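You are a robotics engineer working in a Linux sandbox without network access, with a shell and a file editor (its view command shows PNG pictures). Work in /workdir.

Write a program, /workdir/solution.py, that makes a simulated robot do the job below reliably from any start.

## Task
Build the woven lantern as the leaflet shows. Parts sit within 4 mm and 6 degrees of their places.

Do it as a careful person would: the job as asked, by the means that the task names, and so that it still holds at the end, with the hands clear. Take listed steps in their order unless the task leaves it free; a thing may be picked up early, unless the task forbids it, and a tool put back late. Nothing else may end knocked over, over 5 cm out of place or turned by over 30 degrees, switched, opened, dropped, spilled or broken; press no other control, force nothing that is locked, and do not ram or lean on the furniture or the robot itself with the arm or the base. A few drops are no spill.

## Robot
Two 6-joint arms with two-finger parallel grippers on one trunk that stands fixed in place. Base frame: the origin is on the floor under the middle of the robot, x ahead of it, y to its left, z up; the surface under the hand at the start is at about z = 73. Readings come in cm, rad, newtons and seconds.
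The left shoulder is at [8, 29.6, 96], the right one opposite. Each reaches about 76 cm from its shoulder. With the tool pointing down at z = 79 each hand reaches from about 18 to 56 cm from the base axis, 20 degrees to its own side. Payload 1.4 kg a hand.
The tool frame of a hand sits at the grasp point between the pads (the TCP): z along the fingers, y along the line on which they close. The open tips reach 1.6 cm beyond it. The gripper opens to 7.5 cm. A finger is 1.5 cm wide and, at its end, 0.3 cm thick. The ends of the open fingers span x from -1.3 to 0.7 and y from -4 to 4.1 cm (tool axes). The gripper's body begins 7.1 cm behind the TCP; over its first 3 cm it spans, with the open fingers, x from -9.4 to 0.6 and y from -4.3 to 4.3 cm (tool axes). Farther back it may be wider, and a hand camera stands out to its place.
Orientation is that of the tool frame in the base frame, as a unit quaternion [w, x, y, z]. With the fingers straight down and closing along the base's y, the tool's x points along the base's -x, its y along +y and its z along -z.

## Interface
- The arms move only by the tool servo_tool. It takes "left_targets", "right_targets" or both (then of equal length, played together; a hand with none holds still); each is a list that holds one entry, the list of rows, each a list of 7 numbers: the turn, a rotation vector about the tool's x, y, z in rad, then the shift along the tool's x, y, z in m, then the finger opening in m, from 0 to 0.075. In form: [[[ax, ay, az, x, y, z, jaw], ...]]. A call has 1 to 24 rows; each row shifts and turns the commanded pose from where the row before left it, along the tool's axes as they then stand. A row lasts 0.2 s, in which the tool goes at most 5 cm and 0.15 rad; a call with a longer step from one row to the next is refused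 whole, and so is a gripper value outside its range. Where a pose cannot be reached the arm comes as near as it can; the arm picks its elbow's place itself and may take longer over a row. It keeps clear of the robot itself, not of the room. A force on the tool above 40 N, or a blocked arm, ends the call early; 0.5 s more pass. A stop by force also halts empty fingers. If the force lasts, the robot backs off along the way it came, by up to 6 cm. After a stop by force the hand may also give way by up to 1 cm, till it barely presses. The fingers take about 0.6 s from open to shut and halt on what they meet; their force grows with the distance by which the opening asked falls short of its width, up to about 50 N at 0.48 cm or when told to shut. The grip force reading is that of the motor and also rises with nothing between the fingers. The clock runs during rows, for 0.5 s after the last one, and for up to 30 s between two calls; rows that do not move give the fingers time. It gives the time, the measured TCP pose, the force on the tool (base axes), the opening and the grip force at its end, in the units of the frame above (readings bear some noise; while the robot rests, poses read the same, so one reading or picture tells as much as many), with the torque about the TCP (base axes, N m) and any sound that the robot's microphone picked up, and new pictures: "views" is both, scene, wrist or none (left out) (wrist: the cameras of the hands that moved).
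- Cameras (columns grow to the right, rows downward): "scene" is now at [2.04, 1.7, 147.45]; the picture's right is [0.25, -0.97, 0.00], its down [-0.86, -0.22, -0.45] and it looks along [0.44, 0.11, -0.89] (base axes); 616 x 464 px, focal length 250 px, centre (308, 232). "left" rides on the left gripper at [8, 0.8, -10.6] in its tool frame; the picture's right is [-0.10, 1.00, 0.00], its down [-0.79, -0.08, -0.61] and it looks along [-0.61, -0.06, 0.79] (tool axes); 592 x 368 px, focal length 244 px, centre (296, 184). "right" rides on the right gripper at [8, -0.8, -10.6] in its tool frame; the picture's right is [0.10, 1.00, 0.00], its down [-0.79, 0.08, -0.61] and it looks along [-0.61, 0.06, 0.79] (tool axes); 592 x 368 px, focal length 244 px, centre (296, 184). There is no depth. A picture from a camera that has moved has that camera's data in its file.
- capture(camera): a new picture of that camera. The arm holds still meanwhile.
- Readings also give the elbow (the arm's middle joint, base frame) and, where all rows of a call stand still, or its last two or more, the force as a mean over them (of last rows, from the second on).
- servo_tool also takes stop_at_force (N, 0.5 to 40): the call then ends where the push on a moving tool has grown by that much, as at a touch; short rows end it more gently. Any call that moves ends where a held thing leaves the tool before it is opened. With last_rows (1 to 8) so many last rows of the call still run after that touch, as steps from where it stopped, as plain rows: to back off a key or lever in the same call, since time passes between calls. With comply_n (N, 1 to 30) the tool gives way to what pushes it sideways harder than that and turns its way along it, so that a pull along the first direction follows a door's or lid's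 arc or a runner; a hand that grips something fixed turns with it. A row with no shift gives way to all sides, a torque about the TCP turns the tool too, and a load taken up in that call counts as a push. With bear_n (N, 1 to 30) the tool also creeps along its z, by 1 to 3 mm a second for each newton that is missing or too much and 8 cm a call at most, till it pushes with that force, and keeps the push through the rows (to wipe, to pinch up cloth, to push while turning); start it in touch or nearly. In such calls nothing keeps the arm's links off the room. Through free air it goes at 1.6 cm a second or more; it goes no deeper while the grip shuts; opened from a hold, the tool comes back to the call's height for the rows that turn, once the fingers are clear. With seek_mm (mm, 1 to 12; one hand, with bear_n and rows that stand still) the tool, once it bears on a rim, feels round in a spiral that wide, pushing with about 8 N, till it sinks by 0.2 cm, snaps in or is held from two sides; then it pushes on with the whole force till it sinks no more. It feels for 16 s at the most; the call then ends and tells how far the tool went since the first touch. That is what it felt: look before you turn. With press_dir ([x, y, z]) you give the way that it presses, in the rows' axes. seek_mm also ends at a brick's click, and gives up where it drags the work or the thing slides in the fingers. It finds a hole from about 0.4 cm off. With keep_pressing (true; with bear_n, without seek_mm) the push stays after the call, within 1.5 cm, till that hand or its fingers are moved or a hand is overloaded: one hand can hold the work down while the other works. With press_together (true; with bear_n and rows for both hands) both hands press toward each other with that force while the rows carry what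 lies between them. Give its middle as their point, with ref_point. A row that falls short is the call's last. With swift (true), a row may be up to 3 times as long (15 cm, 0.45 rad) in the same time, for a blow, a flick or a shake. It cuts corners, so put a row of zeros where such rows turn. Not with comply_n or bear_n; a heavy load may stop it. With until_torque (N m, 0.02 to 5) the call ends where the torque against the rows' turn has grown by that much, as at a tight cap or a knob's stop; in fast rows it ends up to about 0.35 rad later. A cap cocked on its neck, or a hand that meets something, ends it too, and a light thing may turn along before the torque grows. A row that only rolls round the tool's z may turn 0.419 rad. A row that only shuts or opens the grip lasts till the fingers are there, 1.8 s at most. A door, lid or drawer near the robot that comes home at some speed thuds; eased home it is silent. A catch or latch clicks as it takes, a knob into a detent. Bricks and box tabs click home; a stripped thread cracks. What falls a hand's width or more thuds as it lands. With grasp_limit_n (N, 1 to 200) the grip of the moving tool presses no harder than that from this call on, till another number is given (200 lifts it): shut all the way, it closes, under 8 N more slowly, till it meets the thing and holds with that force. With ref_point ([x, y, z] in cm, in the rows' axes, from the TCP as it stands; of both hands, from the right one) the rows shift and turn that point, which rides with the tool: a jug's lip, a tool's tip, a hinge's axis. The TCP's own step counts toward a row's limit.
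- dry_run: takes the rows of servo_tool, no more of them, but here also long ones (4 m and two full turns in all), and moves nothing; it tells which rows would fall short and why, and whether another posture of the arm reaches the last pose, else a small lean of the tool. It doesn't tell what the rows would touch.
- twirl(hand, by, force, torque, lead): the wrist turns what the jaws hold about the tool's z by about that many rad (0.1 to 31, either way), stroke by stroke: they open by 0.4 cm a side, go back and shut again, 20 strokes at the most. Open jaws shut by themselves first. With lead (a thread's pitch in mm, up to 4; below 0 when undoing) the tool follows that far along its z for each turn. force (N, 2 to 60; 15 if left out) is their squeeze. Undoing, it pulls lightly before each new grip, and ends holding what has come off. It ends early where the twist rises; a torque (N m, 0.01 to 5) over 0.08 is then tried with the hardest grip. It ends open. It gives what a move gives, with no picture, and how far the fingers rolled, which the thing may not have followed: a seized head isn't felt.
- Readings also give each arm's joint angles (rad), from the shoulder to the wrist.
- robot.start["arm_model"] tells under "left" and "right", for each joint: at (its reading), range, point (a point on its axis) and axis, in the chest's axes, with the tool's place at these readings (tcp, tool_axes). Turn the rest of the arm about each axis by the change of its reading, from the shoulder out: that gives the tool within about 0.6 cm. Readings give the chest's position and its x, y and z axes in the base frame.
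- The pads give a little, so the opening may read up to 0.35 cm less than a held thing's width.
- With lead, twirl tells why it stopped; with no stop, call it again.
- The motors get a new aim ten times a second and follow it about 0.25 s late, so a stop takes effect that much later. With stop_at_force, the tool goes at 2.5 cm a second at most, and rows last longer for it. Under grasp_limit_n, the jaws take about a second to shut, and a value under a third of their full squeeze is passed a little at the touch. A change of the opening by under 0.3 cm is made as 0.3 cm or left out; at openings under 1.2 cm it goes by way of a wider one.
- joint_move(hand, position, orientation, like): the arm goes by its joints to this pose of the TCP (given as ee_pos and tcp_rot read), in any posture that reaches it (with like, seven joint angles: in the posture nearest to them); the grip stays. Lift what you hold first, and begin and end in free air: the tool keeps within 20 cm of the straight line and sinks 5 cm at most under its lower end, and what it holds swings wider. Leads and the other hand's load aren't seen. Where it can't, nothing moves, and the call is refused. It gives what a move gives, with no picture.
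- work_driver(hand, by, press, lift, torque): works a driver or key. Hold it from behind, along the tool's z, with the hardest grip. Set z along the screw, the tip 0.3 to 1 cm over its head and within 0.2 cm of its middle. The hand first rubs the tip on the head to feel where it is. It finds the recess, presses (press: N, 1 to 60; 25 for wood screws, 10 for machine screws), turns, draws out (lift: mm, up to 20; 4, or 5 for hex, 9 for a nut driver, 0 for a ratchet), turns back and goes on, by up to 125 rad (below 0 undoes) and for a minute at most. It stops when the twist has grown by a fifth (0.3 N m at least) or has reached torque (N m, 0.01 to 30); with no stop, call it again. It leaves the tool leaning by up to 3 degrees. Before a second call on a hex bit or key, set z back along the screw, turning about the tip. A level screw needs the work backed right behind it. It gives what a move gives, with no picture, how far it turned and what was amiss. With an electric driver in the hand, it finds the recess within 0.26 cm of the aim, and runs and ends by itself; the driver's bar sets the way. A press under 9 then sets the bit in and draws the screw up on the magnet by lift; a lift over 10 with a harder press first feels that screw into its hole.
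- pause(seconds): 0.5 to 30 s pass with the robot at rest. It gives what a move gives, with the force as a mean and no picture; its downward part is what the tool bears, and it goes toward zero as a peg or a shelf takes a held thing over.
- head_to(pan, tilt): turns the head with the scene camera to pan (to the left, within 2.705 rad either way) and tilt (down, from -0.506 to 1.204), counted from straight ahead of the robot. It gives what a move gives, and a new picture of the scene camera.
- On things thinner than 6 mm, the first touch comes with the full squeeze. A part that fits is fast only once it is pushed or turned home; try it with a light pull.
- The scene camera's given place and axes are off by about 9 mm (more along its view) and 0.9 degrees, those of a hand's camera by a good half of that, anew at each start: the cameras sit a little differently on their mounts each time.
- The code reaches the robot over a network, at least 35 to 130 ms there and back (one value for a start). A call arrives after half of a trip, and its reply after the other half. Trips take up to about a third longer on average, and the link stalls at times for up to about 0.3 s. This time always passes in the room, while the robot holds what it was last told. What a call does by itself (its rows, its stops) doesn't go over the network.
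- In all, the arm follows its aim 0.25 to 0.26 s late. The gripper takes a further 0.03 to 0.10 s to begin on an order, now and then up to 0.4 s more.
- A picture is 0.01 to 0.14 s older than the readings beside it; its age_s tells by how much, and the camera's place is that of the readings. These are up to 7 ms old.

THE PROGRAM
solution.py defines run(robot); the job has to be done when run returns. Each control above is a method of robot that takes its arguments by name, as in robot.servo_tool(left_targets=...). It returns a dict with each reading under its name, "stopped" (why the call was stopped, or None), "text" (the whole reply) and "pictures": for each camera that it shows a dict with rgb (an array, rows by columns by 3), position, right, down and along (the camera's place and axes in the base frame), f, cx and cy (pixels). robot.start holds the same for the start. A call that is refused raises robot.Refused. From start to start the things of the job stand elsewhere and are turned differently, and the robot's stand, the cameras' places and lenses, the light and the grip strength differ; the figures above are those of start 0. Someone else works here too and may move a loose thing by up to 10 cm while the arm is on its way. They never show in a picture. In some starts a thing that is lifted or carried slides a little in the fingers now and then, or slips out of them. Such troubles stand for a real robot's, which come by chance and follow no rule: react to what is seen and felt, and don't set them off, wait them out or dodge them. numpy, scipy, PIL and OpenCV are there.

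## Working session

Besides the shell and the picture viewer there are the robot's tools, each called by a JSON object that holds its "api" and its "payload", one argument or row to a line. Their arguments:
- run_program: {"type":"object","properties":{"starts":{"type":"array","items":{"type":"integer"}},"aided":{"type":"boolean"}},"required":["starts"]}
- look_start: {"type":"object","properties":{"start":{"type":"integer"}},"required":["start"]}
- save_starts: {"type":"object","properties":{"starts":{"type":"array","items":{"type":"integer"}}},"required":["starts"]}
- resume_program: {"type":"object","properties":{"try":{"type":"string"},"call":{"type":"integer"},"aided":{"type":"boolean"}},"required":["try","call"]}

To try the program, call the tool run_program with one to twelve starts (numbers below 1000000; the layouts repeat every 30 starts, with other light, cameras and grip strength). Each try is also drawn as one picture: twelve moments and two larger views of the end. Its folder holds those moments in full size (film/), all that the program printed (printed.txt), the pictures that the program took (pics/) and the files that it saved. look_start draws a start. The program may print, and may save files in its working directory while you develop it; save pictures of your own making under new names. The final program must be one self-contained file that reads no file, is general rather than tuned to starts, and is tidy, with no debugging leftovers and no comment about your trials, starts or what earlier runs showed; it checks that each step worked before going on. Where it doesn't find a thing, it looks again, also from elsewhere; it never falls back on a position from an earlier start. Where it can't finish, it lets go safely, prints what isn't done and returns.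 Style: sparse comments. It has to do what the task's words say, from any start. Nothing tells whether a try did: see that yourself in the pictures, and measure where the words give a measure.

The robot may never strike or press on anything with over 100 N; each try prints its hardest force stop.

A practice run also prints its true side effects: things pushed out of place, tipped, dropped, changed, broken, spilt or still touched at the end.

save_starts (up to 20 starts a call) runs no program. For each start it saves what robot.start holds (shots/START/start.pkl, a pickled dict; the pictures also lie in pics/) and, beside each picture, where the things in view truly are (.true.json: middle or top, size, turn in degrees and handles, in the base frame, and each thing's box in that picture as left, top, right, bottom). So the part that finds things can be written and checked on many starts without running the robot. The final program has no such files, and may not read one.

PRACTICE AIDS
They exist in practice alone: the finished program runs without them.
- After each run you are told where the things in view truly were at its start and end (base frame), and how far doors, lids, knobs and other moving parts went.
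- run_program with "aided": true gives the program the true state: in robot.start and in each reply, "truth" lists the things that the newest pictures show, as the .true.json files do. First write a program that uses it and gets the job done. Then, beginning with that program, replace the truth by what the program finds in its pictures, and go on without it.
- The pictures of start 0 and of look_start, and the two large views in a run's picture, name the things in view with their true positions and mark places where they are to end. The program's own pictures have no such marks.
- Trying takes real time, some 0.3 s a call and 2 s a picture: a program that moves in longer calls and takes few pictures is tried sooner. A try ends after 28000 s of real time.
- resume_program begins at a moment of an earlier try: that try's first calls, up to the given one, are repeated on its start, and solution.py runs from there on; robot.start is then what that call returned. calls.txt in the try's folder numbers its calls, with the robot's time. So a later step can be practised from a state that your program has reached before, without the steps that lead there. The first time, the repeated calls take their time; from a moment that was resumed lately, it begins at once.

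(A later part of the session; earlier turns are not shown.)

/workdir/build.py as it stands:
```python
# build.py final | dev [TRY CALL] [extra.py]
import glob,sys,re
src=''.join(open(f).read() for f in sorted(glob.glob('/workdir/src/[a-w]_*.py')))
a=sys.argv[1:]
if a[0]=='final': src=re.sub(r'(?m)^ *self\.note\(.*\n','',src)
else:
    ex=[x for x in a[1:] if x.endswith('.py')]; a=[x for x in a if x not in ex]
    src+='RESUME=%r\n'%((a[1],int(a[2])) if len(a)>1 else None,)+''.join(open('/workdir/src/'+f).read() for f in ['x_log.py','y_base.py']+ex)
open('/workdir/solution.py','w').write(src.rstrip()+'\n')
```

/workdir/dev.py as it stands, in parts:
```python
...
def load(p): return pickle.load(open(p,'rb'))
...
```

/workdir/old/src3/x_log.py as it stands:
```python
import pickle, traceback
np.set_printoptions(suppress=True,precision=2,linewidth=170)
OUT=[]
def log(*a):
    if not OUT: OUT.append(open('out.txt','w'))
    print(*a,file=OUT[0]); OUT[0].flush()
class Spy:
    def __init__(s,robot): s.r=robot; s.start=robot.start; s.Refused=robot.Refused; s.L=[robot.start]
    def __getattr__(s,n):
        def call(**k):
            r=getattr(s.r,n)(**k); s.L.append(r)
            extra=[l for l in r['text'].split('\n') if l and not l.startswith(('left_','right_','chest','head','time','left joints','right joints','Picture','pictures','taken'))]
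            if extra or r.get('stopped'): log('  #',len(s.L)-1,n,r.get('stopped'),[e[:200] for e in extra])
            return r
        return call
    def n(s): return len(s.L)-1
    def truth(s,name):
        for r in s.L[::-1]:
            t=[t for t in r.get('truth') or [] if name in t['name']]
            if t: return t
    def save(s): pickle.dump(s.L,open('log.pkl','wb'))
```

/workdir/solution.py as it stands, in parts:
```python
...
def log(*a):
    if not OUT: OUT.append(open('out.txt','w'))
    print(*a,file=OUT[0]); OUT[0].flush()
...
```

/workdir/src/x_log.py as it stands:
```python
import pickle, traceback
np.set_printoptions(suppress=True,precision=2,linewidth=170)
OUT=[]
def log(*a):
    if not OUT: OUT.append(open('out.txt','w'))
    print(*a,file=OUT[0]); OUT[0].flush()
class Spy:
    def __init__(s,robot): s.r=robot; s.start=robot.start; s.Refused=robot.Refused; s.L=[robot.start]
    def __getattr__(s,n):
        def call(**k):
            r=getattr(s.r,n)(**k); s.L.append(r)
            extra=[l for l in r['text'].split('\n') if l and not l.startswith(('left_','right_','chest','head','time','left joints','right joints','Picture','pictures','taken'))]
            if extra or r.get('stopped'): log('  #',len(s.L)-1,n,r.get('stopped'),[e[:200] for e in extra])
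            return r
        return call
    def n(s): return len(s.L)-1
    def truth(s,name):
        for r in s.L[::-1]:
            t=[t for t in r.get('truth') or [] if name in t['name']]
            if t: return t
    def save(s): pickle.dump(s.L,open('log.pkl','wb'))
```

```bash
cd /workdir && cat src/c_view.py src/c_view2.py
```

```text
def table_colour(picture):
    rgb = picture["rgb"].astype(float)
    greenness = rgb[..., 1] - rgb[..., ::2].max(2)
    return rgb[greenness >= 0.6 * np.percentile(greenness, 97)].mean(0) + 1


class View:
    """A picture together with the pose of the camera that took it. What lies behind the hidden balls is unknown."""

    def __init__(self, picture, T=None, table=None, hidden=()):
        self.rgb = picture["rgb"].astype(np.float32)
        self.f, self.centre = picture["f"], np.array([picture["cx"], picture["cy"]]) - 0.5
        axes = np.stack([picture["right"], picture["down"], picture["along"]], 1)
        self.T = pose(picture["position"], turn(turn_of(axes))) if T is None else T
        table = table_colour(picture) if table is None else table
        mask = np.zeros(self.rgb.shape[:2], np.uint8)
        for ball in hidden:
            depth = (ball[:3] - self.eye) @ self.T[:3, 2]
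            if depth > 2 * ball[3]:
                cv2.circle(mask, self.pixel(ball[:3]).round().astype(int).tolist(), int(self.f * ball[3] / depth) + 4, 1, -1)
        self.rgb[mask > 0] = np.nan
        self.red = self.rgb[..., 0]
        self.green = self.rgb[..., 1] - self.red
        self.cane = self.rgb[..., 1] - 1.08 * table[1] / table[2] * self.rgb[..., 2]
        self.tint = np.log((self.rgb + 5) / (table + 5))
        warm, dark = (self.tint[..., 0] - self.tint[..., 1] - 0.04) / 0.1, (-self.tint[..., 1] - 0.4) / 0.25
        self.thing = np.clip(np.maximum(warm, dark), 0, 1)

    @property
    def eye(self):
        return self.T[:3, 3]

    def pixel(self, P):
        p = (P - self.eye) @ self.T[:3, :3]
        return self.centre + self.f * p[..., :2] / np.maximum(p[..., 2:], 1e-3)

    def ray(self, u):
        u = (np.asarray(u) - self.centre) / self.f
        return unit(np.concatenate([u, np.ones(u.shape[:-1] + (1,))], -1) @ self.T[:3, :3].T)

    def on_level(self, u, z):
        ray = self.ray(u)
        return self.eye + ray * (z - self.eye[2]) / ray[..., 2:]

    def look(self, image, P):
        return sample(image, self.pixel(P))


def sample(image, u):
    if image.ndim == 3:
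        return np.stack([sample(image[..., k], u) for k in range(image.shape[2])], -1)
    return ndimage.map_coordinates(image, [u[..., 1], u[..., 0]], order=1, cval=np.nan)


def find_edges(image, u, normal, reach):
    """How far along each normal the image rises most steeply, and by how much; in colour, any change counts."""
    steps = np.arange(-reach - 1, reach + 1.01, 0.25)
    profile = sample(image, u[:, None] + steps[:, None] * normal[:, None])
    rise = np.nan_to_num(profile[:, 6:] - profile[:, :-6])
    rise = rise if image.ndim == 2 else np.linalg.norm(rise, axis=-1)
    best, near = rise.argmax(1), np.arange(-6, 7)
    height = rise.max(1)
    window = np.take_along_axis(rise, np.clip(best[:, None] + near, 0, rise.shape[1] - 1), 1)
    weight = np.maximum(window - height[:, None] / 2, 0)
    return steps[best + 3] + 0.25 * (weight @ near) / (weight.sum(1) + 1e-9), height


def fit_outline(views, T, outline, reaches, spread, pivot=np.zeros(3)):
    """Moves a model from pose T until its outline lies on the pictures' edges.

    outline(view, eye, reach) yields (image, least rise, points, tangents, directions of the rise) in the
    model's frame; spread is how far it may turn about its pivot and shift. Returns the pose, its information
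    matrix and the share of outline points that found their edge.
    """
    T = T @ pose(pivot)
    first, prior = T, np.diag(1 / np.square(spread))

    def edges(view, reach):
        for image, least, P, along, rising in outline(view, apply(inv(T), view.eye) + pivot, reach):
            P = P - pivot
            u = view.pixel(apply(T, P))
            normal = unit(view.pixel(apply(T, P + 0.01 * along)) - u + 1e-12)[:, ::-1] * [1, -1]
            normal *= np.sign(np.sum(normal * (view.pixel(apply(T, P + 0.01 * rising)) - u), 1))[:, None]
            shift, rise = find_edges(image, u, normal, reach)
            yield np.c_[P, u + shift[:, None] * normal, normal, rise > least][np.isfinite(sample(view.red, u))]

    def misses(view, found):
        P, edge, normal, _ = np.split(found[found[:, 7] > 0], [3, 5, 7], 1)
        world = apply(T, P)
        u, depth = view.pixel(world), (world - view.eye) @ view.T[:3, 2]
        slope = np.c_[view.f * normal, -np.sum(normal * (u - view.centre), 1)] / depth[:, None] @ view.T[:3, :3].T
        return np.c_[np.cross(world - T[:3, 3], slope), slope, np.sum((edge - u) * normal, 1)]

    for reach in reaches:
        found = [np.vstack([np.zeros((0, 8)), *edges(view, reach)]) for view in views]
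        for _ in range(4):
            rows = np.vstack(list(map(misses, views, found)))
            J, miss = rows[:, :6], rows[:, 6]
            weight = 4 / (1 + (miss / (0.25 * reach)) ** 2)
            information = J.T @ (J * weight[:, None])
            T = nudged(T, np.linalg.solve(information + prior, J.T @ (weight * miss) - prior @ offset(first, T)))
    return T @ pose(-pivot), information, np.sum(np.abs(miss) < max(1, reach / 2)) / max(sum(map(len, found)), 20)


def rim(centre, radius, n):
    """Points, tangents and outward directions of a level circle."""
    out = around(n)
    return centre + radius * out, np.cross(Z, out), out


def fit_fingers(view, gap):
    """The tool's pose, and its information matrix, from the outline of the open fingers.

    The view's pose is that of the camera in the tool frame, as it is read.
    """
    image, curves = np.log(view.rgb.max(2) + 10), []
    for s in (-1, 1):
        z = np.linspace(1, -4.2, 24)
        curves.append((np.c_[FINGER_FRONT + 0 * z, s * (gap / 2 + np.interp(z, FINGER_Z, FINGER_THICK)), z], s * Y))
        z = np.linspace(1, -2.8, 16)
        x = np.interp(z, [-3, -2, -1, 0, 0.5, 1], [-3.72, -3.09, -2.45, -1.8, -1.36, -0.89])
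        curves.append((np.c_[x, s * gap / 2 + 0 * z, z], -s * Y))
        curves.append((np.array([[FINGER_FRONT, s * (gap / 2 + y), 1.22] for y in (0.1, 0.15, 0.2)]), X + Z))
    P = np.vstack([c for c, _ in curves])
    along = np.vstack([np.gradient(c, axis=0) for c, _ in curves])
    out = np.vstack([unit(d) + 0 * c for c, d in curves])
    grid = np.mgrid[-1.2:1.21:0.15, -1.2:1.21:0.15, -1.8:1.81:0.3].reshape(3, -1).T @ view.T[:3, :3].T
    soft, moved = cv2.GaussianBlur(image, (0, 0), 1.5), P + grid[:, None]
    contrast = view.look(soft, moved + 0.17 * out) - view.look(soft, moved - 0.17 * out)
    guess = grid[np.nansum(np.clip(contrast, -0.6, 0.6), 1).argmax()]
    outline = lambda *_: [(image, 0.2, P, along, out)]
    return fit_outline([view], pose(guess), outline, (6, 4, 3, 2, 2), [0.007] * 3 + [0.6] * 3)


def foot_rim(view, eye, reach):
    P, along, out = rim(np.zeros(3), FOOT_R, 96)
    P[out @ eye > FOOT_R, 2] = TABLE - FOOT_TOP
    yield view.green, 15, P, along, out


def foot_outline(view, eye, reach):
    yield from foot_rim(view, eye, reach)
    for hole in HOLE_CIRCLE * around(8):
        yield (view.red, 25, *rim(hole, HOLE_R, 16))


def find_foot(view, near, reach=5):
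    """The foot's pose (origin on its top, x toward a hole), the information matrix and the fit's quality."""
    grid = np.mgrid[-reach:reach:0.25, -reach:reach:0.25].reshape(2, -1).T
    spots = np.c_[grid + near[:2, 3], np.full(len(grid), FOOT_TOP)][:, None]
    brown = np.clip(-view.green / 20, -1, 1)
    contrast = view.look(brown, spots + 7.4 * around(48)) - view.look(brown, spots + 8.6 * around(48))
    T = pose(spots[np.nansum(contrast, 1).argmax(), 0])
    T = fit_outline([view], T, foot_rim, (9, 6), [0.03] * 3 + [2] * 3)[0]
    yaws = np.radians(np.arange(0, 45, 1.0))
    holes = HOLE_CIRCLE * level(yaws[:, None] + np.arange(8) * np.pi / 4)
    darkness = np.nanmean(view.look(cv2.GaussianBlur(view.red, (0, 0), 2), apply(T, holes)), 1)
    T = T @ pose(R=turn(yaws[np.nan_to_num(darkness, nan=255).argmin()] * Z))
    return fit_outline([view], T, foot_outline, (4, 3, 2, 2), [0.1] * 3 + [2] * 3)


def rack_outline(view, eye, reach):
    for out in around(4):
        u = np.linspace(-0.92, 0.92, 24)[:, None]
        along, outward = np.cross(Z, out) + 0 * u, out + 0 * u
        top, plate = (out + u * along) * RACK_BLOCK, (out + u * along) * RACK_PLATE
        facing = out @ (eye - out * RACK_PLATE)
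        if facing > 2:
            yield view.red, 20, top, along, -outward
            yield view.green, 15, plate + (TABLE - RACK_TOP) * Z, along, outward
        elif -facing > eye[2] * (out @ (out * (RACK_PLATE - RACK_BLOCK))) / 2.5:
            yield view.green, 15, top, along, outward
        elif facing < 0:
            yield view.green, 15, plate + (TABLE + 0.6 - RACK_TOP) * Z, along, outward


def find_rack(view, near, reach=5):
    """The rack's pose (origin in the middle of its top), the information matrix and the fit's quality."""
    grid = np.mgrid[-reach:reach:0.25, -reach:reach:0.25, 0:1].reshape(3, -1).T[:, None]
    wood, scores, guesses = np.clip(-view.green / 20, -1, 1) + view.red / 128, [], []
    images, _, P, _, rising = zip(*rack_outline(view, apply(inv(near), view.eye), 0))
    inward = np.vstack([d if image is view.red else -d for image, d in zip(images, rising)])
    for yaw in np.linspace(-0.12, 0.12, 7):
        guesses.append(near @ pose(R=turn(yaw * Z)))
        inside, outside = (view.look(wood, grid + apply(guesses[-1], np.vstack(P) + d * inward)) for d in (0.4, -0.4))
        scores.append(np.nansum(inside - outside, 1))
    i, j = np.unravel_index(np.argmax(scores), np.shape(scores))
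    T = fit_outline([view], shifted(guesses[i], grid[j, 0]), rack_outline, (7, 5), [0.03] * 3 + [2] * 3)[0]
    return fit_outline([view], T, rack_outline, (4, 3, 2, 2), [0.1] * 3 + [2] * 3)


def turned_like(T, other):
    """The foot's pose T, with its holes numbered as in the other pose."""
    eighths = np.round(offset(T, other)[2] / (np.pi / 4))
    return T @ pose(R=turn(eighths * np.pi / 4 * Z))


def whitener(information, jitter):
    covariance = np.linalg.inv(information + 1e-6 * np.eye(6)) + np.diag(np.square(jitter))
    return np.linalg.cholesky(np.linalg.inv(covariance)).T


def calibrate(arm, mount, fingers, sightings, marks, doubt):
    """Fits the joints' errors and the camera's mount to sightings of marks that stand on the table.

    Returns the mount, the marks' poses and the misfit.
    """
    spread = np.r_[[0.012] * 3, [0.05] * 3, [0.002] * 4, [0.007] * 3, [0.5] * 3, [1.5] * 3, doubt * len(marks)]
    seen_tool, finger_weights = fingers[0], whitener(fingers[1], [0.002] * 3 + [0.02] * 3)
    usual = np.mean([s[1] for s in sightings], 0)

    def unpack(x):
        arm.zero, arm.sag, arm.shift = x[:6], np.r_[0, x[6:10], 0], x[16:19]
        return nudged(mount, x[10:16]), [nudged(T, np.r_[0, 0, d, 0]) for T, d in zip(marks, x[19:].reshape(-1, 3))]

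    def misses(x):
        camera, poses = unpack(x)
        out = [x / spread, finger_weights @ offset(seen_tool, mount @ inv(camera))]
        out.append((offset(arm.fk(usual), arm.fk(arm.true_angles(usual)))[3:] + arm.shift) / 0.3)
        for mark, read, believed, seen, information in sightings:
            expected = believed @ inv(arm.fk(arm.true_angles(read)) @ camera) @ poses[mark]
            out.append(whitener(information, [0.003] * 3 + [0.1] * 3) @ offset(turned_like(seen, expected), expected))
        return np.concatenate(out)

    fit = least_squares(misses, np.zeros(len(spread)), x_scale=spread, loss="soft_l1", f_scale=2, max_nfev=12)
    return (*unpack(fit.x), np.sqrt(np.mean(fit.fun[len(spread) + 9:] ** 2)))


def caneness(view, least=0.05):
    return np.clip((view.cane / (view.rgb[..., 1] + 8) - least) / 0.17, 0, 1)


def cane_on_wood(view):
    """Tells cane from the foot's wood too, and in shadow."""
    yellow, warm = view.tint @ np.float32([-1, 2, -1]), view.tint @ np.float32([1, 0, -1])
    return np.prod(np.clip([3.5 * yellow + 1.3, 3 * warm - 0.4, view.red / 20 - 2], 0, 1), 0)


def rib_score(view, image, tops, tips):
    """How well ribs with these ends match the picture: along their length, at the top and at the tip."""
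    down = unit(tips - tops)[..., None, :]
    tops, tips = tops[..., None, :], tips[..., None, :]

    def mean(P):
        values = view.look(image, P)
        return np.nansum(values, -1) / np.maximum(np.isfinite(values).sum(-1), 1)

    def facing(end, side):
        face = RIB_R * np.cross(side, down)
        return end + face * np.sign(np.sum(face * (view.eye - end), -1, keepdims=True))

    body = tops + down * np.linspace(0.5, np.linalg.norm(tips - tops, axis=-1).max() - 0.5, 16)[:, None]
    side, steps = unit(np.cross(down, body - view.eye)), np.array([0.15, 0.35, 0.6])[:, None] * down
    length = sum(mean(body + 0.2 * s * side) - mean(body + 0.62 * s * side) for s in (-1, 1)) / 2
    top, tip = facing(tops, side[..., :1, :]), facing(tips, side[..., -1:, :])
    return length, mean(top + steps) - mean(top - steps), mean(tip - 2 * steps) - mean(tip + 2 * steps)


def rib_outline(shown, top=True):
    """The outline of a rib whose origin is its tip, from `shown` cm above the tip upward."""
    def outline(view, eye, reach):
        face = unit(eye * [1, 1, 0])
        side, out = np.cross(Z, face), level(heading(face) + np.linspace(-0.8, 0.8, 7))
        axis = np.linspace(shown + 0.6, RIB_LEN - 2.5, 30)[:, None] * Z
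        for s in (-1, 1):
            yield view.cane, 8, axis + s * RIB_R * side, Z + 0 * axis, -s * side + 0 * axis
        if top:
            yield view.rgb[..., 2], 12, (RIB_R - 0.07) * out + RIB_LEN * Z, np.cross(Z, out), Z + 0 * out
    return outline


def upright(tip, top, like=np.eye(3)):
    """The pose of a rib from its ends, turned as little as may be from the axes `like`."""
    up = unit(top - tip)
    axis = np.cross(like[:, 2], up)
    return pose(tip, turn(unit(axis + 1e-12) * np.arctan2(np.linalg.norm(axis), like[:, 2] @ up)) @ like)


def fit_rib(views, guess, outline, *how):
    T, _, quality = fit_outline(views, guess, outline, *how)
    return upright(T[:3, 3], apply(T, Z), guess[:3, :3]), quality


def find_standing_rib(view, rib, reach=1.4):
    """The pose of a rib whose tip is known, as at the bottom of a hole, and how sure that is."""
    lean = np.mgrid[-reach:reach + 0.01:0.07, -reach:reach + 0.01:0.07].reshape(2, -1).T
    tip, tops = rib[:3, 3], apply(rib, np.c_[lean, np.full(len(lean), RIB_LEN)])
    length, top, _ = rib_score(view, caneness(view), tops, (tops + tip) / 2)
    best = np.argmax(length + top - 0.3 * np.linalg.norm(lean, axis=1))
    guess = upright(tip, tops[best], rib[:3, :3])
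    T = fit_rib([view], guess, rib_outline(5), (4, 3, 2), [0.02] * 3 + [0.1, 0.1, 0.01])[0]
    return T, min(length[best] + top[best], 2 * length[best] + 0.5)


def find_end_face(view, rib):
    """How far a held rib's top lies beyond where it is thought: there the shaded cane turns greyer or brighter."""
    slides = np.arange(-1.9, 1.9, 0.03)
    front = 0.95 * RIB_R * level(heading(apply(inv(rib), view.eye)) + np.array([[-0.4], [0], [0.4]]))
    red, blue = (view.look(view.rgb[..., k], apply(rib, front + (RIB_LEN + slides[:, None]) * Z)).mean(0) for k in (0, 2))
    greyer, bluer, brighter = (np.log(v[10:] / v[:-10]) for v in ((blue + 10) / (red + 10), blue + 20, red + 20))
    edge = np.maximum(greyer + 0.7 * np.maximum(bluer, 0), 1.2 * brighter) > 0.13 + 1.5 / (blue[:-10] + 10)
    return slides[10 + edge.argmax()] if edge.any() else np.nan


def find_held_rib(view, held):
    """A rib's pose in the tool frame, which is the view's; the fit's quality; how far it has slid from `held`."""
    slide, image = find_end_face(view, held), cane_on_wood(view)
    swing, across = np.mgrid[-0.3:0.3:0.008, -0.02:0.021:0.008].reshape(2, -1)
    up = Rotation.from_rotvec(np.c_[across, swing, 0 * swing]).apply(held[:3, 2])
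    pivot = (RIB_LEN - 1) * Z
    tops = apply(held, pivot) + (1 + np.nan_to_num(slide)) * up
    length, _, tip = rib_score(view, image, tops, tops - RIB_LEN * up)
    best = np.argmax(length + tip - 0.5 * np.abs(swing))
    T = upright(tops[best] - RIB_LEN * up[best], tops[best], held[:3, :3])
    out = level(heading(apply(inv(T), view.eye)) + np.r_[np.linspace(-1.1, 1.1, 11), [-np.pi / 2, np.pi / 2] * 6])
    heights = np.r_[[0.1] * 11, np.linspace(0.6, 3, 12)][:, None]
    edges = (RIB_R - 0.03) * out + heights * Z, np.where(heights > 0.1, Z, np.cross(Z, out)), out
    for shown, least, reaches in ((image, 0.1, (3, 2)), (np.dstack([view.rgb, 60 * image]), 8, (1.5, 1.5))):
        outline = lambda *_: [(-shown, least, *edges)]
        T, quality = fit_rib([view], T, outline, reaches, [0.01] * 3 + [1e-3] * 3, pivot)
    return T, min(quality, tip[best]), slide


def find_offered_rib(views, rib):
    """The pose of a rib that the other hand holds out, from pictures of its free end, and how sure that is."""
    images = [caneness(view, 0) for view in views]

    def scores(tops):
        return np.mean([rib_score(view, image, tops, tops - 5 * rib[:3, 2]) for view, image in zip(views, images)], 0)

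    tops = apply(rib, np.mgrid[-3.3:3.3:0.12, -3.3:3.3:0.12, 0:1].reshape(3, -1).T + (RIB_LEN - 1.5) * Z)
    tops = tops[scores(tops)[0].argmax()] + np.arange(-1, 4, 0.1)[:, None] * rib[:3, 2]
    length, top, _ = scores(tops)
    best = np.argmax(length + top)
    guess = shifted(rib, tops[best] - apply(rib, RIB_LEN * Z))
    T = fit_rib(views, guess, rib_outline(8, False), (6, 4, 3, 2), [0.05] * 3 + [0.3] * 3, (RIB_LEN - 1) * Z)[0]
    return T @ pose(((tops[best] - apply(T, RIB_LEN * Z)) @ T[:3, 2]) * Z), length[best] + top[best]


def search_lying_rib(view, near, reach):
    """The best line of cane near a place: its match, and its ends as if it lay on the table."""
    steps, image, lines = np.arange(-reach - 10, reach + 10, 0.2), cane_on_wood(view).astype(np.float32), []
    grid = np.stack(np.meshgrid(steps, steps, [0]), -1)[:, :, 0]
    for yaw in np.arange(0, np.pi, 0.03):
        P = [*near[:2], TABLE + RIB_R] + grid @ turn(yaw * Z).T
        flat = cv2.remap(image, view.pixel(P).astype(np.float32), None, cv2.INTER_LINEAR, borderValue=np.nan)
        ridge = np.fmax((flat + np.roll(flat, 1, 0)) / 2 - np.maximum(np.roll(flat, 5, 0), np.roll(flat, -4, 0)), 0)
        score = cv2.blur(ridge, (int(RIB_LEN / 0.2), 1)) * (np.linalg.norm(grid, axis=-1) < reach) * (P[..., 0] > 12)
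        lines.append((score.max(), P.reshape(-1, 3)[score.argmax()] + np.outer([-0.5, 0.5], RIB_LEN * level(yaw))))
    return max(lines, key=lambda found: found[0])


def find_lying_rib(views, near):
    """The pose of a rib that lies or leans near a place, from pictures from several sides, and its match."""
    scores, ends = zip(*(search_lying_rib(view, near, 7) for view in views))
    planes = [(score * unit(np.cross(*(pair - view.eye))), view.eye) for view, score, pair in zip(views, scores, ends)]
    first = ends[np.argmax(scores)]

    def misses(x):
        pair = x.reshape(2, 3)
        return np.r_[np.ravel([(pair - eye) @ normal for normal, eye in planes]), 0.02 * (pair - first).ravel()]

    tip, top = least_squares(misses, first.ravel(), loss="soft_l1", f_scale=0.05).x.reshape(2, 3)
    up, half = unit(top - tip), RIB_LEN / 2
    middles = (tip + top) / 2 + np.arange(-6, 6, 0.1)[:, None] * up
    matches = [rib_score(view, cane_on_wood(view), middles + half * up, middles - half * up) for view in views]
    length, *at_ends = np.mean(matches, 0)
    best = np.argmax(4 * length + sum(at_ends))
    return upright(middles[best] - half * up, middles[best] + half * up), min(np.median(scores), 1.3 * length[best])


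def find_hole(view, hole):
    grid = hole + np.mgrid[-1:1.01:0.1, -1:1.01:0.1, 0:1].reshape(3, -1).T[:, None]
    contrast = np.nanmean(np.nan_to_num(view.look(view.red, grid + 0.7 * around(12)), nan=100), 1)
    contrast -= np.nan_to_num(view.look(view.red, grid + 0.25 * around(6)), nan=255).mean(1)
    outline = lambda *_: [(view.red, 25, *rim(np.zeros(3), HOLE_R, 24))]
    T, _, quality = fit_outline([view], pose(grid[contrast.argmax(), 0]), outline, (3, 2, 2), [1e-4] * 3 + [0.3, 0.3, 1e-3])
    return T[:3, 3], quality
```

```bash
cd /workdir && cat src/c_view3.py src/c_view4.py; cat sub.py; cat lg.sh
```

```text
class Shape:
    """A round part: all that lies within `skin` of its profile, a chain of (radius, height) points.

    Its tint is its colour against the table's, on a log scale; the mix of colours rises at its edge.
    """

    def __init__(self, profile, skin, tint, mix=(-1, 1, 0)):
        self.profile, self.skin, self.tint, self.mix = np.array(profile, float), skin, tint, np.float32(mix)
        self.radius, self.height = self.profile.max(0) + skin

    def hoops(self, step):
        return np.vstack([line(a, b, step)[:-1] for a, b in zip(self.profile, self.profile[1:])] + [self.profile[-1]])

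    def distance(self, P):
        flat = np.stack([np.linalg.norm(P[..., :2], axis=-1), P[..., 2]], -1)
        return np.min([rod(a, b, self.skin)(flat) for a, b in zip(self.profile, self.profile[1:])], 0)

    def solid(self, T):
        return lambda P: self.distance(apply(inv(T), P))

    def balls(self, T):
        P = np.vstack([z * Z + r * around(int(5 * r) + 1) for r, z in self.hoops(2.5)])
        return np.c_[apply(T, P), np.full(len(P), self.skin + 0.1)]

    def edges(self, eye, n=64, step=3.0):
        """Points of the silhouette, tangents, and directions that lead off the part."""
        r, z = self.hoops(min(step, self.radius / 2)).T[..., None, None]
        centres = (r * around(n) + z * Z).reshape(-1, 3)
        along, ray = np.cross(Z, centres), unit(centres - eye)
        off = unit(np.cross(along, ray) + 1e-9)
        P, along, ray, off = (np.r_[a, b] for a, b in ((centres, centres), (along, along), (ray, ray), (off, -off)))
        P = P + self.skin * off
        depths = line(-2 * self.radius - 2, 2 * self.radius + 2, 0.3)[:, None, None]
        seen = self.distance(P + depths * ray).min(0) > -0.015
        seen &= self.distance(P + 0.25 * off + depths * ray).min(0) > 0.15
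        return P[seen], unit(along[seen] + 1e-9), off[seen]

    def outline(self, view, eye, reach):
        yield (view.rgb @ self.mix, 10, *self.edges(eye))

    def template(self, eye):
        """Points that lie just inside the silhouette, and points just outside it."""
        P, _, off = self.edges(eye, 32)
        return P - (0.7 if self.profile[-1, 0] < 1 else 0.3) * off, P + 0.7 * off


def band(k, *looks):
    return Shape([(6.93 - 0.513 * k, 0.26), (6.52 - 0.513 * k, 2.64)], 0.255, *looks)


SHAPES = {
    "foot": Shape([(0.1, 0.2), (7.8, 0.2), (7.8, 1.8), (0.1, 1.8)], 0.2, (0.3, -0.1, -0.15)),
    "candle": Shape([(0.1, 0.15), (1.75, 0.15), (1.75, 4.85), (0.1, 4.85)], 0.15, (0.55, 0.35, 0.42), np.eye(3)),
    "black band": band(0, (-1, -1.08, -1.04), (0, 1, 0)),
    "wide openwork band": band(1, (0.38, 0.14, 0.08)),
    "striped band": band(2, (0.02, -0.22, -0.29)),
    "narrow openwork band": band(3, (0.35, 0.1, 0.04)),
    "red band": band(4, (0.06, -0.68, -0.67)),
    "crown": Shape([(4.38, 0.27), (4.1, 1.8), (3.4, 2.35), (0.1, 2.43)], 0.27, (-0.8, -0.95, -0.88), (0, 1, 0)),
}
STACK = list(SHAPES)[2:]


def spots_in(x0, x1, y0, y1, step):
    return np.mgrid[x0:x1:step, y0:y1:step, TABLE:TABLE + 1].reshape(3, -1).T


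def matcher(view, tint):
    """A function that picks the spot where a thing of this tint best fills some points and leaves others bare."""
    def unlike(colour):
        amiss = colour - tint
        return 0.6 * np.maximum(np.abs(amiss.mean(-1)) - 0.12, 0) + 3 * np.maximum(amiss.std(-1) - 0.04, 0)

    in_the_way = view.thing * np.clip(1.5 - 6 * unlike(view.tint), 0.5, 1.5)
    image = np.dstack([np.isfinite(view.thing), view.thing, in_the_way, view.tint])
    image = np.pad(np.nan_to_num(image).astype(np.float32), ((1, 1), (1, 1), (0, 0)))

    def mean(P):
        u = np.clip(view.pixel(P) + 1.5, 0, np.array(image.shape[1::-1]) - 1).astype(int)
        means = image[u[..., 1], u[..., 0]].mean(1)
        return means[:, 1:] / np.maximum(means[:, :1], 0.01), np.minimum(means[:, 0] / 0.6, 1)

    def best(spots, inside, outside):
        (filled, known), (bare, also_known) = mean(spots[:, None] + inside), mean(spots[:, None] + outside)
        score = (filled[:, 0] - bare[:, 1] - unlike(filled[:, 2:])) * known * also_known
        return score.max(), spots[score.argmax()]

    return best


def find_part(view, shape, near, reach):
    """The pose of a round part that lies close to a pose and leans like it, and how well it matches."""
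    best, R, spot = matcher(view, shape.tint), near[:3, :3], near[:3, 3]
    for width in (reach, 1):
        spots = spot + spots_in(-width, width, -width, width, max(0.2, width / 25)) * [1, 1, 0]
        score, spot = best(spots, *(P @ R.T for P in shape.template((view.eye - spot) @ R)))
    T = fit_outline([view], pose(spot, R), shape.outline, (8, 5, 3), [1e-3] * 3 + [1, 1, 0.01])[0]
    T, _, quality = fit_outline([view], T, shape.outline, (3, 2), [0.005] * 3 + [0.3, 0.3, 0.1])
    if shape is SHAPES["candle"]:
        flame = view.look(view.cane / (view.rgb[..., 1] + 8), apply(T, 5.6 * Z + 0.2 * around(6)))
        quality -= np.clip(0.4 - 2 * np.nan_to_num(flame).max(), 0, 0.6)
    return pose(T[:3, 3], R), (score + quality) / 2


def find_fallen_part(views, shape, near, taken):
    """The same for a part that may have toppled or lie on something; other parts lie at the taken places."""
    guesses, fits = [], [(near, 0)]
    for lean in (0, np.pi / 2) if shape is SHAPES["candle"] else (0, 0.15, 0.35):
        for axis, floor in itertools.product(around(12 if lean else 1), (TABLE, FOOT_TOP + 0.5)):
            guess = pose([*near[:2, 3], floor + shape.radius * np.sin(lean)], turn(lean * axis))
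            guesses += [find_part(view, shape, guess, 11) for view in views[-2:]]
    free = lambda T: all(np.linalg.norm((T - other)[:2, 3]) > 3.5 for other in taken)
    for T, _ in sorted(guesses, key=lambda guess: -guess[1] * free(guess[0]))[:10]:
        T = fit_outline(views, T, shape.outline, (12, 8, 5, 3, 2), [0.15] * 3 + [1.5] * 3, shape.height / 2 * Z)[0]
        lean = np.arccos(T[2, 2]) if T[2, 2] < 0.995 else 0
        T[2, 3] = max(T[2, 3], TABLE + shape.radius * np.sin(lean))
        T[:3, :3] = turn(lean * level(heading(T[:3, 2]) + np.pi / 2))
        poses, scores = zip(*(find_part(view, shape, T, 0.2) for view in views))
        fits.append((poses[np.argmax(scores)], free(T) * np.mean(sorted(scores)[-2:])))
    return max(fits, key=lambda fit: fit[1])


def find_held_part(view, shape, held):
    """A held part's pose in the tool frame, which is the view's frame, and the fit's quality."""
    def fit(reaches, tilt, shift):
        spread = [0.005, 0.012, 0.005, shift, 0.1, shift] if shape.radius < 3 else [tilt] * 3 + [shift] * 3
        return fit_outline([view], held, shape.outline, reaches, spread, shape.height / 2 * Z)[::2]

    near, far = fit((7, 4, 3, 3), 0.015, 0.3), fit((16, 10, 6, 4, 3, 3), 0.1, 1)
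    return far if far[1] > near[1] + 0.15 else near


def search_table(view, names):
    """The poses of those parts that are seen; no two are given the same place."""
    matches, tile = [], spots_in(0, 12, 0, 12, 0.4) * [1, 1, 0]
    for name in names:
        best = matcher(view, SHAPES[name].tint)
        for corner in spots_in(14, 74, -54, 78, 12):
            inside, outside = SHAPES[name].template(view.eye - corner - [6, 6, 0])
            if len(inside) > 8:
                matches.append((*best(corner + tile, inside, outside), name))
    found = {}
    for score, spot, name in sorted(matches, key=lambda match: -match[0]):
        apart = all(np.linalg.norm(spot - T[:3, 3]) > SHAPES[other].radius for other, T in found.items())
        if score > 0.6 and apart and name not in found:
            found[name] = pose(spot)
    return found


def search_rack(view):
    corners = np.sign(around(8)[1::2])
    border = np.vstack([line(a, b, 0.25) for a, b in zip(corners, np.roll(corners, 1, 0))])
    inside, outside = border * (RACK_BLOCK - 0.8) + 3 * Z, border * (RACK_PLATE + 1.5) + Z
    score, spot = matcher(view, (0.55, 0.22, 0.08))(spots_in(25, 65, -40, 40, 0.5), inside, outside)
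    return pose([*spot[:2], RACK_TOP]) if score > 0.4 else None


def search_leaflet(view):
    """The leaflet's pose: the origin is in the middle of its lower edge, x toward its back."""
    up = np.linspace(1, 10, 10)[:, None] * LEAFLET_UP
    edges = (line(-20 * Y, 20 * Y, 1.2), Y, -LEAFLET_UP), (21 * Y + up, LEAFLET_UP, Y), (-21 * Y + up, LEAFLET_UP, -Y)
    P, along, out = (np.vstack([edge[i] + (i > 0) * 0 * edge[0] for edge in edges]) for i in range(3))
    best, spots, matches = matcher(view, (0.5, 0.3, 0.42)), spots_in(44, 72, -10, 55, 0.7), []
    for yaw in np.arange(-0.6, 0.61, 0.04):
        R = turn(yaw * Z)
        matches.append((*best(spots, (P - 0.9 * out) @ R.T, (P + 1.2 * out) @ R.T), R))
    score, spot, R = max(matches, key=lambda match: match[0])
    outline = lambda *_: [(-view.red, 20, P, along, out)]
    return fit_outline([view], pose(spot, R), outline, (4, 3), [1e-4, 1e-4, 0.1, 1, 1, 1e-3])[0] if score > 0.4 else None


def in_the_open(P, eye, solids, beyond):
    """Which lines of sight to these points, and on for some way beyond them, pass all the solids."""
    rays = P + line(-22, beyond, 0.4)[:, None, None] * unit(P - eye)
    return np.min([solid(rays).min(0) for solid in solids], 0) > 0.05


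def anchor(views, foot, screens):
    """The foot's place by its rim, and the fit's quality; each view is then turned to show it just there."""
    rims = {}
    for view in views:
        image, least, P, along, out = next(foot_rim(view, apply(inv(foot), view.eye), 0))
        seen = in_the_open(apply(foot, P + 0.3 * out), view.eye, screens, 0)
        rims[view] = [(image, least, P[seen], along[seen], out[seen])]
    outline = lambda view, *_: rims[view]
    foot, qualities = fit_outline(views, foot, outline, (8, 6, 4), [1e-4] * 3 + [1, 1, 1e-3])[0], []
    for view in views:
        T, _, quality = fit_outline([view], foot, outline, (5, 3, 2), [0.01] * 3 + [0.01] * 3, apply(inv(foot), view.eye))
        view.T = foot @ inv(T) @ view.T
        qualities.append(quality)
    return foot, min(qualities)


def find_stacked_part(views, shape, seat, others):
    """How far a part lies off its seat in the lantern, and the fit's quality."""
    sides = {}
    for view in views:
        P, along, off = shape.edges(view.eye - seat[:3, 3], 128, 0.4)
        outer, inner = (in_the_open(seat[:3, 3] + P + 0.4 * off, view.eye, others, beyond) for beyond in (22, 0))
        inner &= (np.sum(P * off * [1, 1, 0], 1) < 0) & (P[:, 2] > 2) & (shape.tint[1] > 0)
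        sides[view] = [(image, least, P[seen], along[seen], off[seen])
                       for image, least, seen in ((view.rgb @ shape.mix, 10, outer), (-view.rgb[..., 2], 20, inner))]
    T, _, quality = fit_outline(views, seat, lambda view, *_: sides[view], (8, 6, 4, 3), [1e-4] * 3 + [0.5, 0.5, 0.01])
    return offset(seat, T)[3:], quality


def ribs_show(views, shape, seat):
    """Whether the ribs are seen where the near wall of this part should hide them."""
    z, stripes = np.linspace(0.9, 2.3, 8)[:, None, None], []
    for view in views:
        wall = np.interp(z, *shape.profile.T[::-1]) * level(heading(view.eye - seat[:3, 3]) + np.arange(-1, 1, 0.02))
        stripes.append(np.nan_to_num(view.look(caneness(view), seat[:3, 3] + wall + z * Z)).mean(0))
    return np.percentile(stripes, 90) > 0.58


def covered_holes(view, foot):
    """The holes of the foot that do not show as dark dots."""
    P = apply(foot, HOLE_CIRCLE * around(8))[:, None, None] + spots_in(-0.5, 0.5, -0.5, 0.5, 0.1)[:, None] * [1, 1, 0]
    core, rim = view.look(view.red, P + 0.25 * around(8)), view.look(view.red, P + 0.8 * around(12))
    return np.flatnonzero(~np.any(core.max(-1) + 10 < 0.58 * (np.percentile(rim, 20, axis=-1) + 10), 1))


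def find_rib_tops(view, foot, expected):
    """In a picture from right above: the tops of the ribs that stand in the foot, by their holes."""
    image, holes = np.log(view.rgb[..., 1] + 30), covered_holes(view, foot)
    spots = spots_in(-4, 4, -4, 4, 0.04) * [1, 1, 0]
    spots = spots[np.abs(np.linalg.norm(spots, axis=1) - 2.8) < 1]
    middle, outs = np.r_[foot[:2, 3], RIB_TOP], around(8)[holes] @ foot[:3, :3].T
    image = np.maximum(image, np.nanpercentile(view.look(image, middle + spots), 30)) + 0.3 * cane_on_wood(view)
    inside, outside = (np.sort(view.look(image, middle + spots[:, None] + r * around(24))) for r in (0.3, 0.5))
    score, tops = np.nan_to_num(inside[:, :12].mean(1) - outside[:, :16].mean(1)), np.zeros((0, 3))
    least = max(0.28, 0.3 * score.max())
    while score.max() > least and len(tops) < len(holes):
        top = spots[score.argmax()]
        if np.max(outs @ unit(top)) > np.cos(0.5):
            tops = np.vstack([tops, top])
        score[np.linalg.norm(spots - top, axis=1) < 0.7] = 0
    match = outs @ unit(tops).T + 0.1 * np.isin(holes, list(expected))[:, None]
    pairs = zip(*linear_sum_assignment(match, maximize=True))
    return {int(holes[i]): middle + tops[k] for i, k in pairs if outs[i] @ unit(tops[k]) > np.cos(0.55)}


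def sub(p,*pairs):
    p='/workdir/src/'+p; s=open(p).read()
    for a,b in pairs:
        assert s.count(a)==1,(p,s.count(a),a[:70]); s=s.replace(a,b)
    open(p,'w').write(s)
def between(p,a,b,new):
    p='/workdir/src/'+p; s=open(p).read(); i=s.index(a); j=s.index(b,i+1) if b else len(s)
    open(p,'w').write(s[:i]+new+s[j:])
grep -vE "^[0-9]+ (sight|   in|   top|   at|   stack|rack|STEP|offer|locate|zero|held|anchor|off|pick|count|over|ring|stray\?$2)" runs/$1/out.txt | cut -c1-${3:-150}
```

```bash
cd /workdir && python3 build.py final && awk 'length>120{print FILENAME": "FNR": "length}' solution.py | wc -l && awk 'length>120{print FNR": "length": "substr($0,1,70)}' solution.py; python3 -m pyflakes solution.py 2>&1 | head; cat > t78.py <<'E'
import glob,pickle,numpy as np,os
for d in sorted(glob.glob('runs/0[234]*')):
    if not os.path.exists(d+'/log.pkl'): continue
    try: L=pickle.load(open(d+'/log.pkl','rb'))
    except Exception as e: continue
    P={}
    for r in L:
        for t in r.get('truth') or []:
            if 'rack' in t['name'] or 'foot' in t['name'] or 'leaflet' in t['name']:
                c=t.get('centre') or t.get('top')
                if c is not None: P.setdefault(t['name'],[]).append(c)
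    print(d[5:],len(L),{k[:9]:round(float(np.ptp(np.array(v),axis=0).max()),1) for k,v in P.items()})
E
python3 t78.py 2>&1 | tail -32
```

```text
23
210: 125:                 cv2.circle(mask, self.pixel(ball[:3]).round().astype(i
489: 122:     red, blue = (view.look(view.rgb[..., k], apply(rib, front + (RIB_L
567: 124:     T, _, quality = fit_outline([view], pose(grid[contrast.argmax(), 0
739: 121:     return fit_outline([view], pose(spot, R), outline, (4, 3), [1e-4, 
758: 122:         T, _, quality = fit_outline([view], foot, outline, (5, 3, 2), 
875: 126:         new = np.clip(start + along * (goal - start) + random.normal(s
1049: 132:         return min(self.clearance(qs, ignore, jaw, load).min(), 12 * n
1151: 124:         for spot in sorted(spots_in(22, 60, -66, 62, 18), key=lambda s
1195: 125:                         hand.mount, poses, misfit = calibrate(hand.arm
1206: 121:         screens = [solid for name, solid in self.solids.items() if nam
1352: 122:             for slot in sorted(self.slots, key=lambda slot: np.linalg.
1384: 122:         rack_sides = moved([(x, y, z, 0.7) for x in (-4.4, 4.4) for y 
1385: 124:         standing = np.vstack([rack_sides, *map(rib_balls, [*map(self.r
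1389: 122:             for hand in sorted(self.hands, key=lambda hand: np.linalg.
1394: 127:                 plan, room = hand.choose(self.stray_options(hand, rib)
1409: 126:             swept = line(middle - RIB_LEN / 2 * up, middle + RIB_LEN /
1411: 130:             for depth, tilt, flip, spin in itertools.product((3, 5.5, 
1557: 122:         P, outs = np.reshape(list(tops.values()), (-1, 3)) - self.foot
1698: 154:         hand, other_tool, other_room = max(plans, key=lambda plan: min
1756: 126:         return spots[np.argsort(np.abs(far(self.left) - 40) + np.maxim
1784: 124:         for spot, yaw, lean in itertools.product(self.free_spots(hand,
1900: 130:                 yield 0.45 * abs(aside) + 0.1 * (abs(yaw) + tilt + abs
1977: 125:         print(f"Not finished: {trouble}. Ribs missing: {8 - len(job.ho
python3.13: No module named pyflakes
023_start0 160 {'drilled l': 0.0, 'leaflet': 0.0}
023_start8 346 {'drilled l': 0.3}
024_start1 133 {'drilled l': 0.0}
024_start5 416 {'drilled l': 0.1}
025_start31 362 {'drilled l': 0.1}
025_start53 284 {'drilled l': 0.0}
026_start39 565 {'drilled l': 0.1}
026_start48 495 {'drilled l': 0.0}
027_start44 530 {'drilled l': 0.0}
027_start83 636 {'drilled l': 0.1}
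028_start35 157 {'drilled l': 0.1}
028_start37 141 {'drilled l': 0.0}
029_start50 532 {'drilled l': 0.0}
029_start59 870 {'drilled l': 1.1, 'leaflet': 0.0}
030_start50 415 {'drilled l': 0.0}
031_start66 547 {'drilled l': 0.0}
031_start73 92 {'drilled l': 0.0}
032_start61 76 {'drilled l': 0.0}
032_start74 625 {'drilled l': 0.3}
033_start61 43 {'drilled l': 0.0}
034_start61 44 {'drilled l': 0.0}
035_start61 46 {'drilled l': 0.0}
036_start104 650 {'drilled l': 0.0}
036_start91 318 {'drilled l': 1.0}
037_start100 608 {'drilled l': 0.3, 'leaflet': 0.0}
037_start113 669 {'drilled l': 0.0}
038_start69 494 {'drilled l': 0.1, 'leaflet': 0.0}
038_start89 534 {'drilled l': 0.0}
039_start121 122 {'drilled l': 0.1}
039_start89 277 {'drilled l': 25.7}
040_start149 563 {'drilled l': 0.0}
040_start151 497 {'drilled l': 0.0}
```

```bash
cd /workdir && python3 - <<'E'
import pickle,glob
N={}
for f in glob.glob('runs/04*/log.pkl'):
    for r in pickle.load(open(f,'rb')):
        for t in r.get('truth') or []: N[t['name']]=list(t)
for k,v in N.items():
    if 'rib' not in k or '1' in k: print(k,v)
E
tail -5 runs/040_start149/calls.txt | cut -c1-250; ls runs/040_start149 | head -20; du -sh runs; df -h /workdir | tail -1
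```

```text
drilled lantern foot ['name', 'centre', 'size', 'yaw', 'tilt', 'foot_top_z']
battery candle ['name', 'centre', 'size', 'yaw', 'tilt', 'foot_top_z']
black lantern band ['name', 'centre', 'size', 'yaw', 'tilt', 'foot_top_z']
wide openwork band ['name', 'centre', 'size', 'yaw', 'tilt', 'foot_top_z']
striped lantern band ['name', 'centre', 'size', 'yaw', 'tilt', 'foot_top_z']
narrow openwork band ['name', 'centre', 'size', 'yaw', 'tilt', 'foot_top_z']
red lantern band ['name', 'centre', 'size', 'yaw', 'tilt', 'foot_top_z']
black lantern crown ['name', 'centre', 'size', 'yaw', 'tilt', 'foot_top_z']
cream inner hoop ['name', 'centre', 'size', 'yaw', 'tilt', 'foot_top_z']
red-rayed woven tray ['name', 'centre', 'size', 'yaw', 'tilt', 'foot_top_z']
558 1085.4 s servo_tool
559 1091.1 s servo_tool
560 1093.3 s servo_tool
561 1094.5 s servo_tool
562 1095.9 s servo_tool
calls.txt
film
film.png
log.pkl
out.txt
pics
printed.txt
solution.py
states.pkl
3.9G	runs
/dev/vda        252G  6.2G   76G   8% /
```

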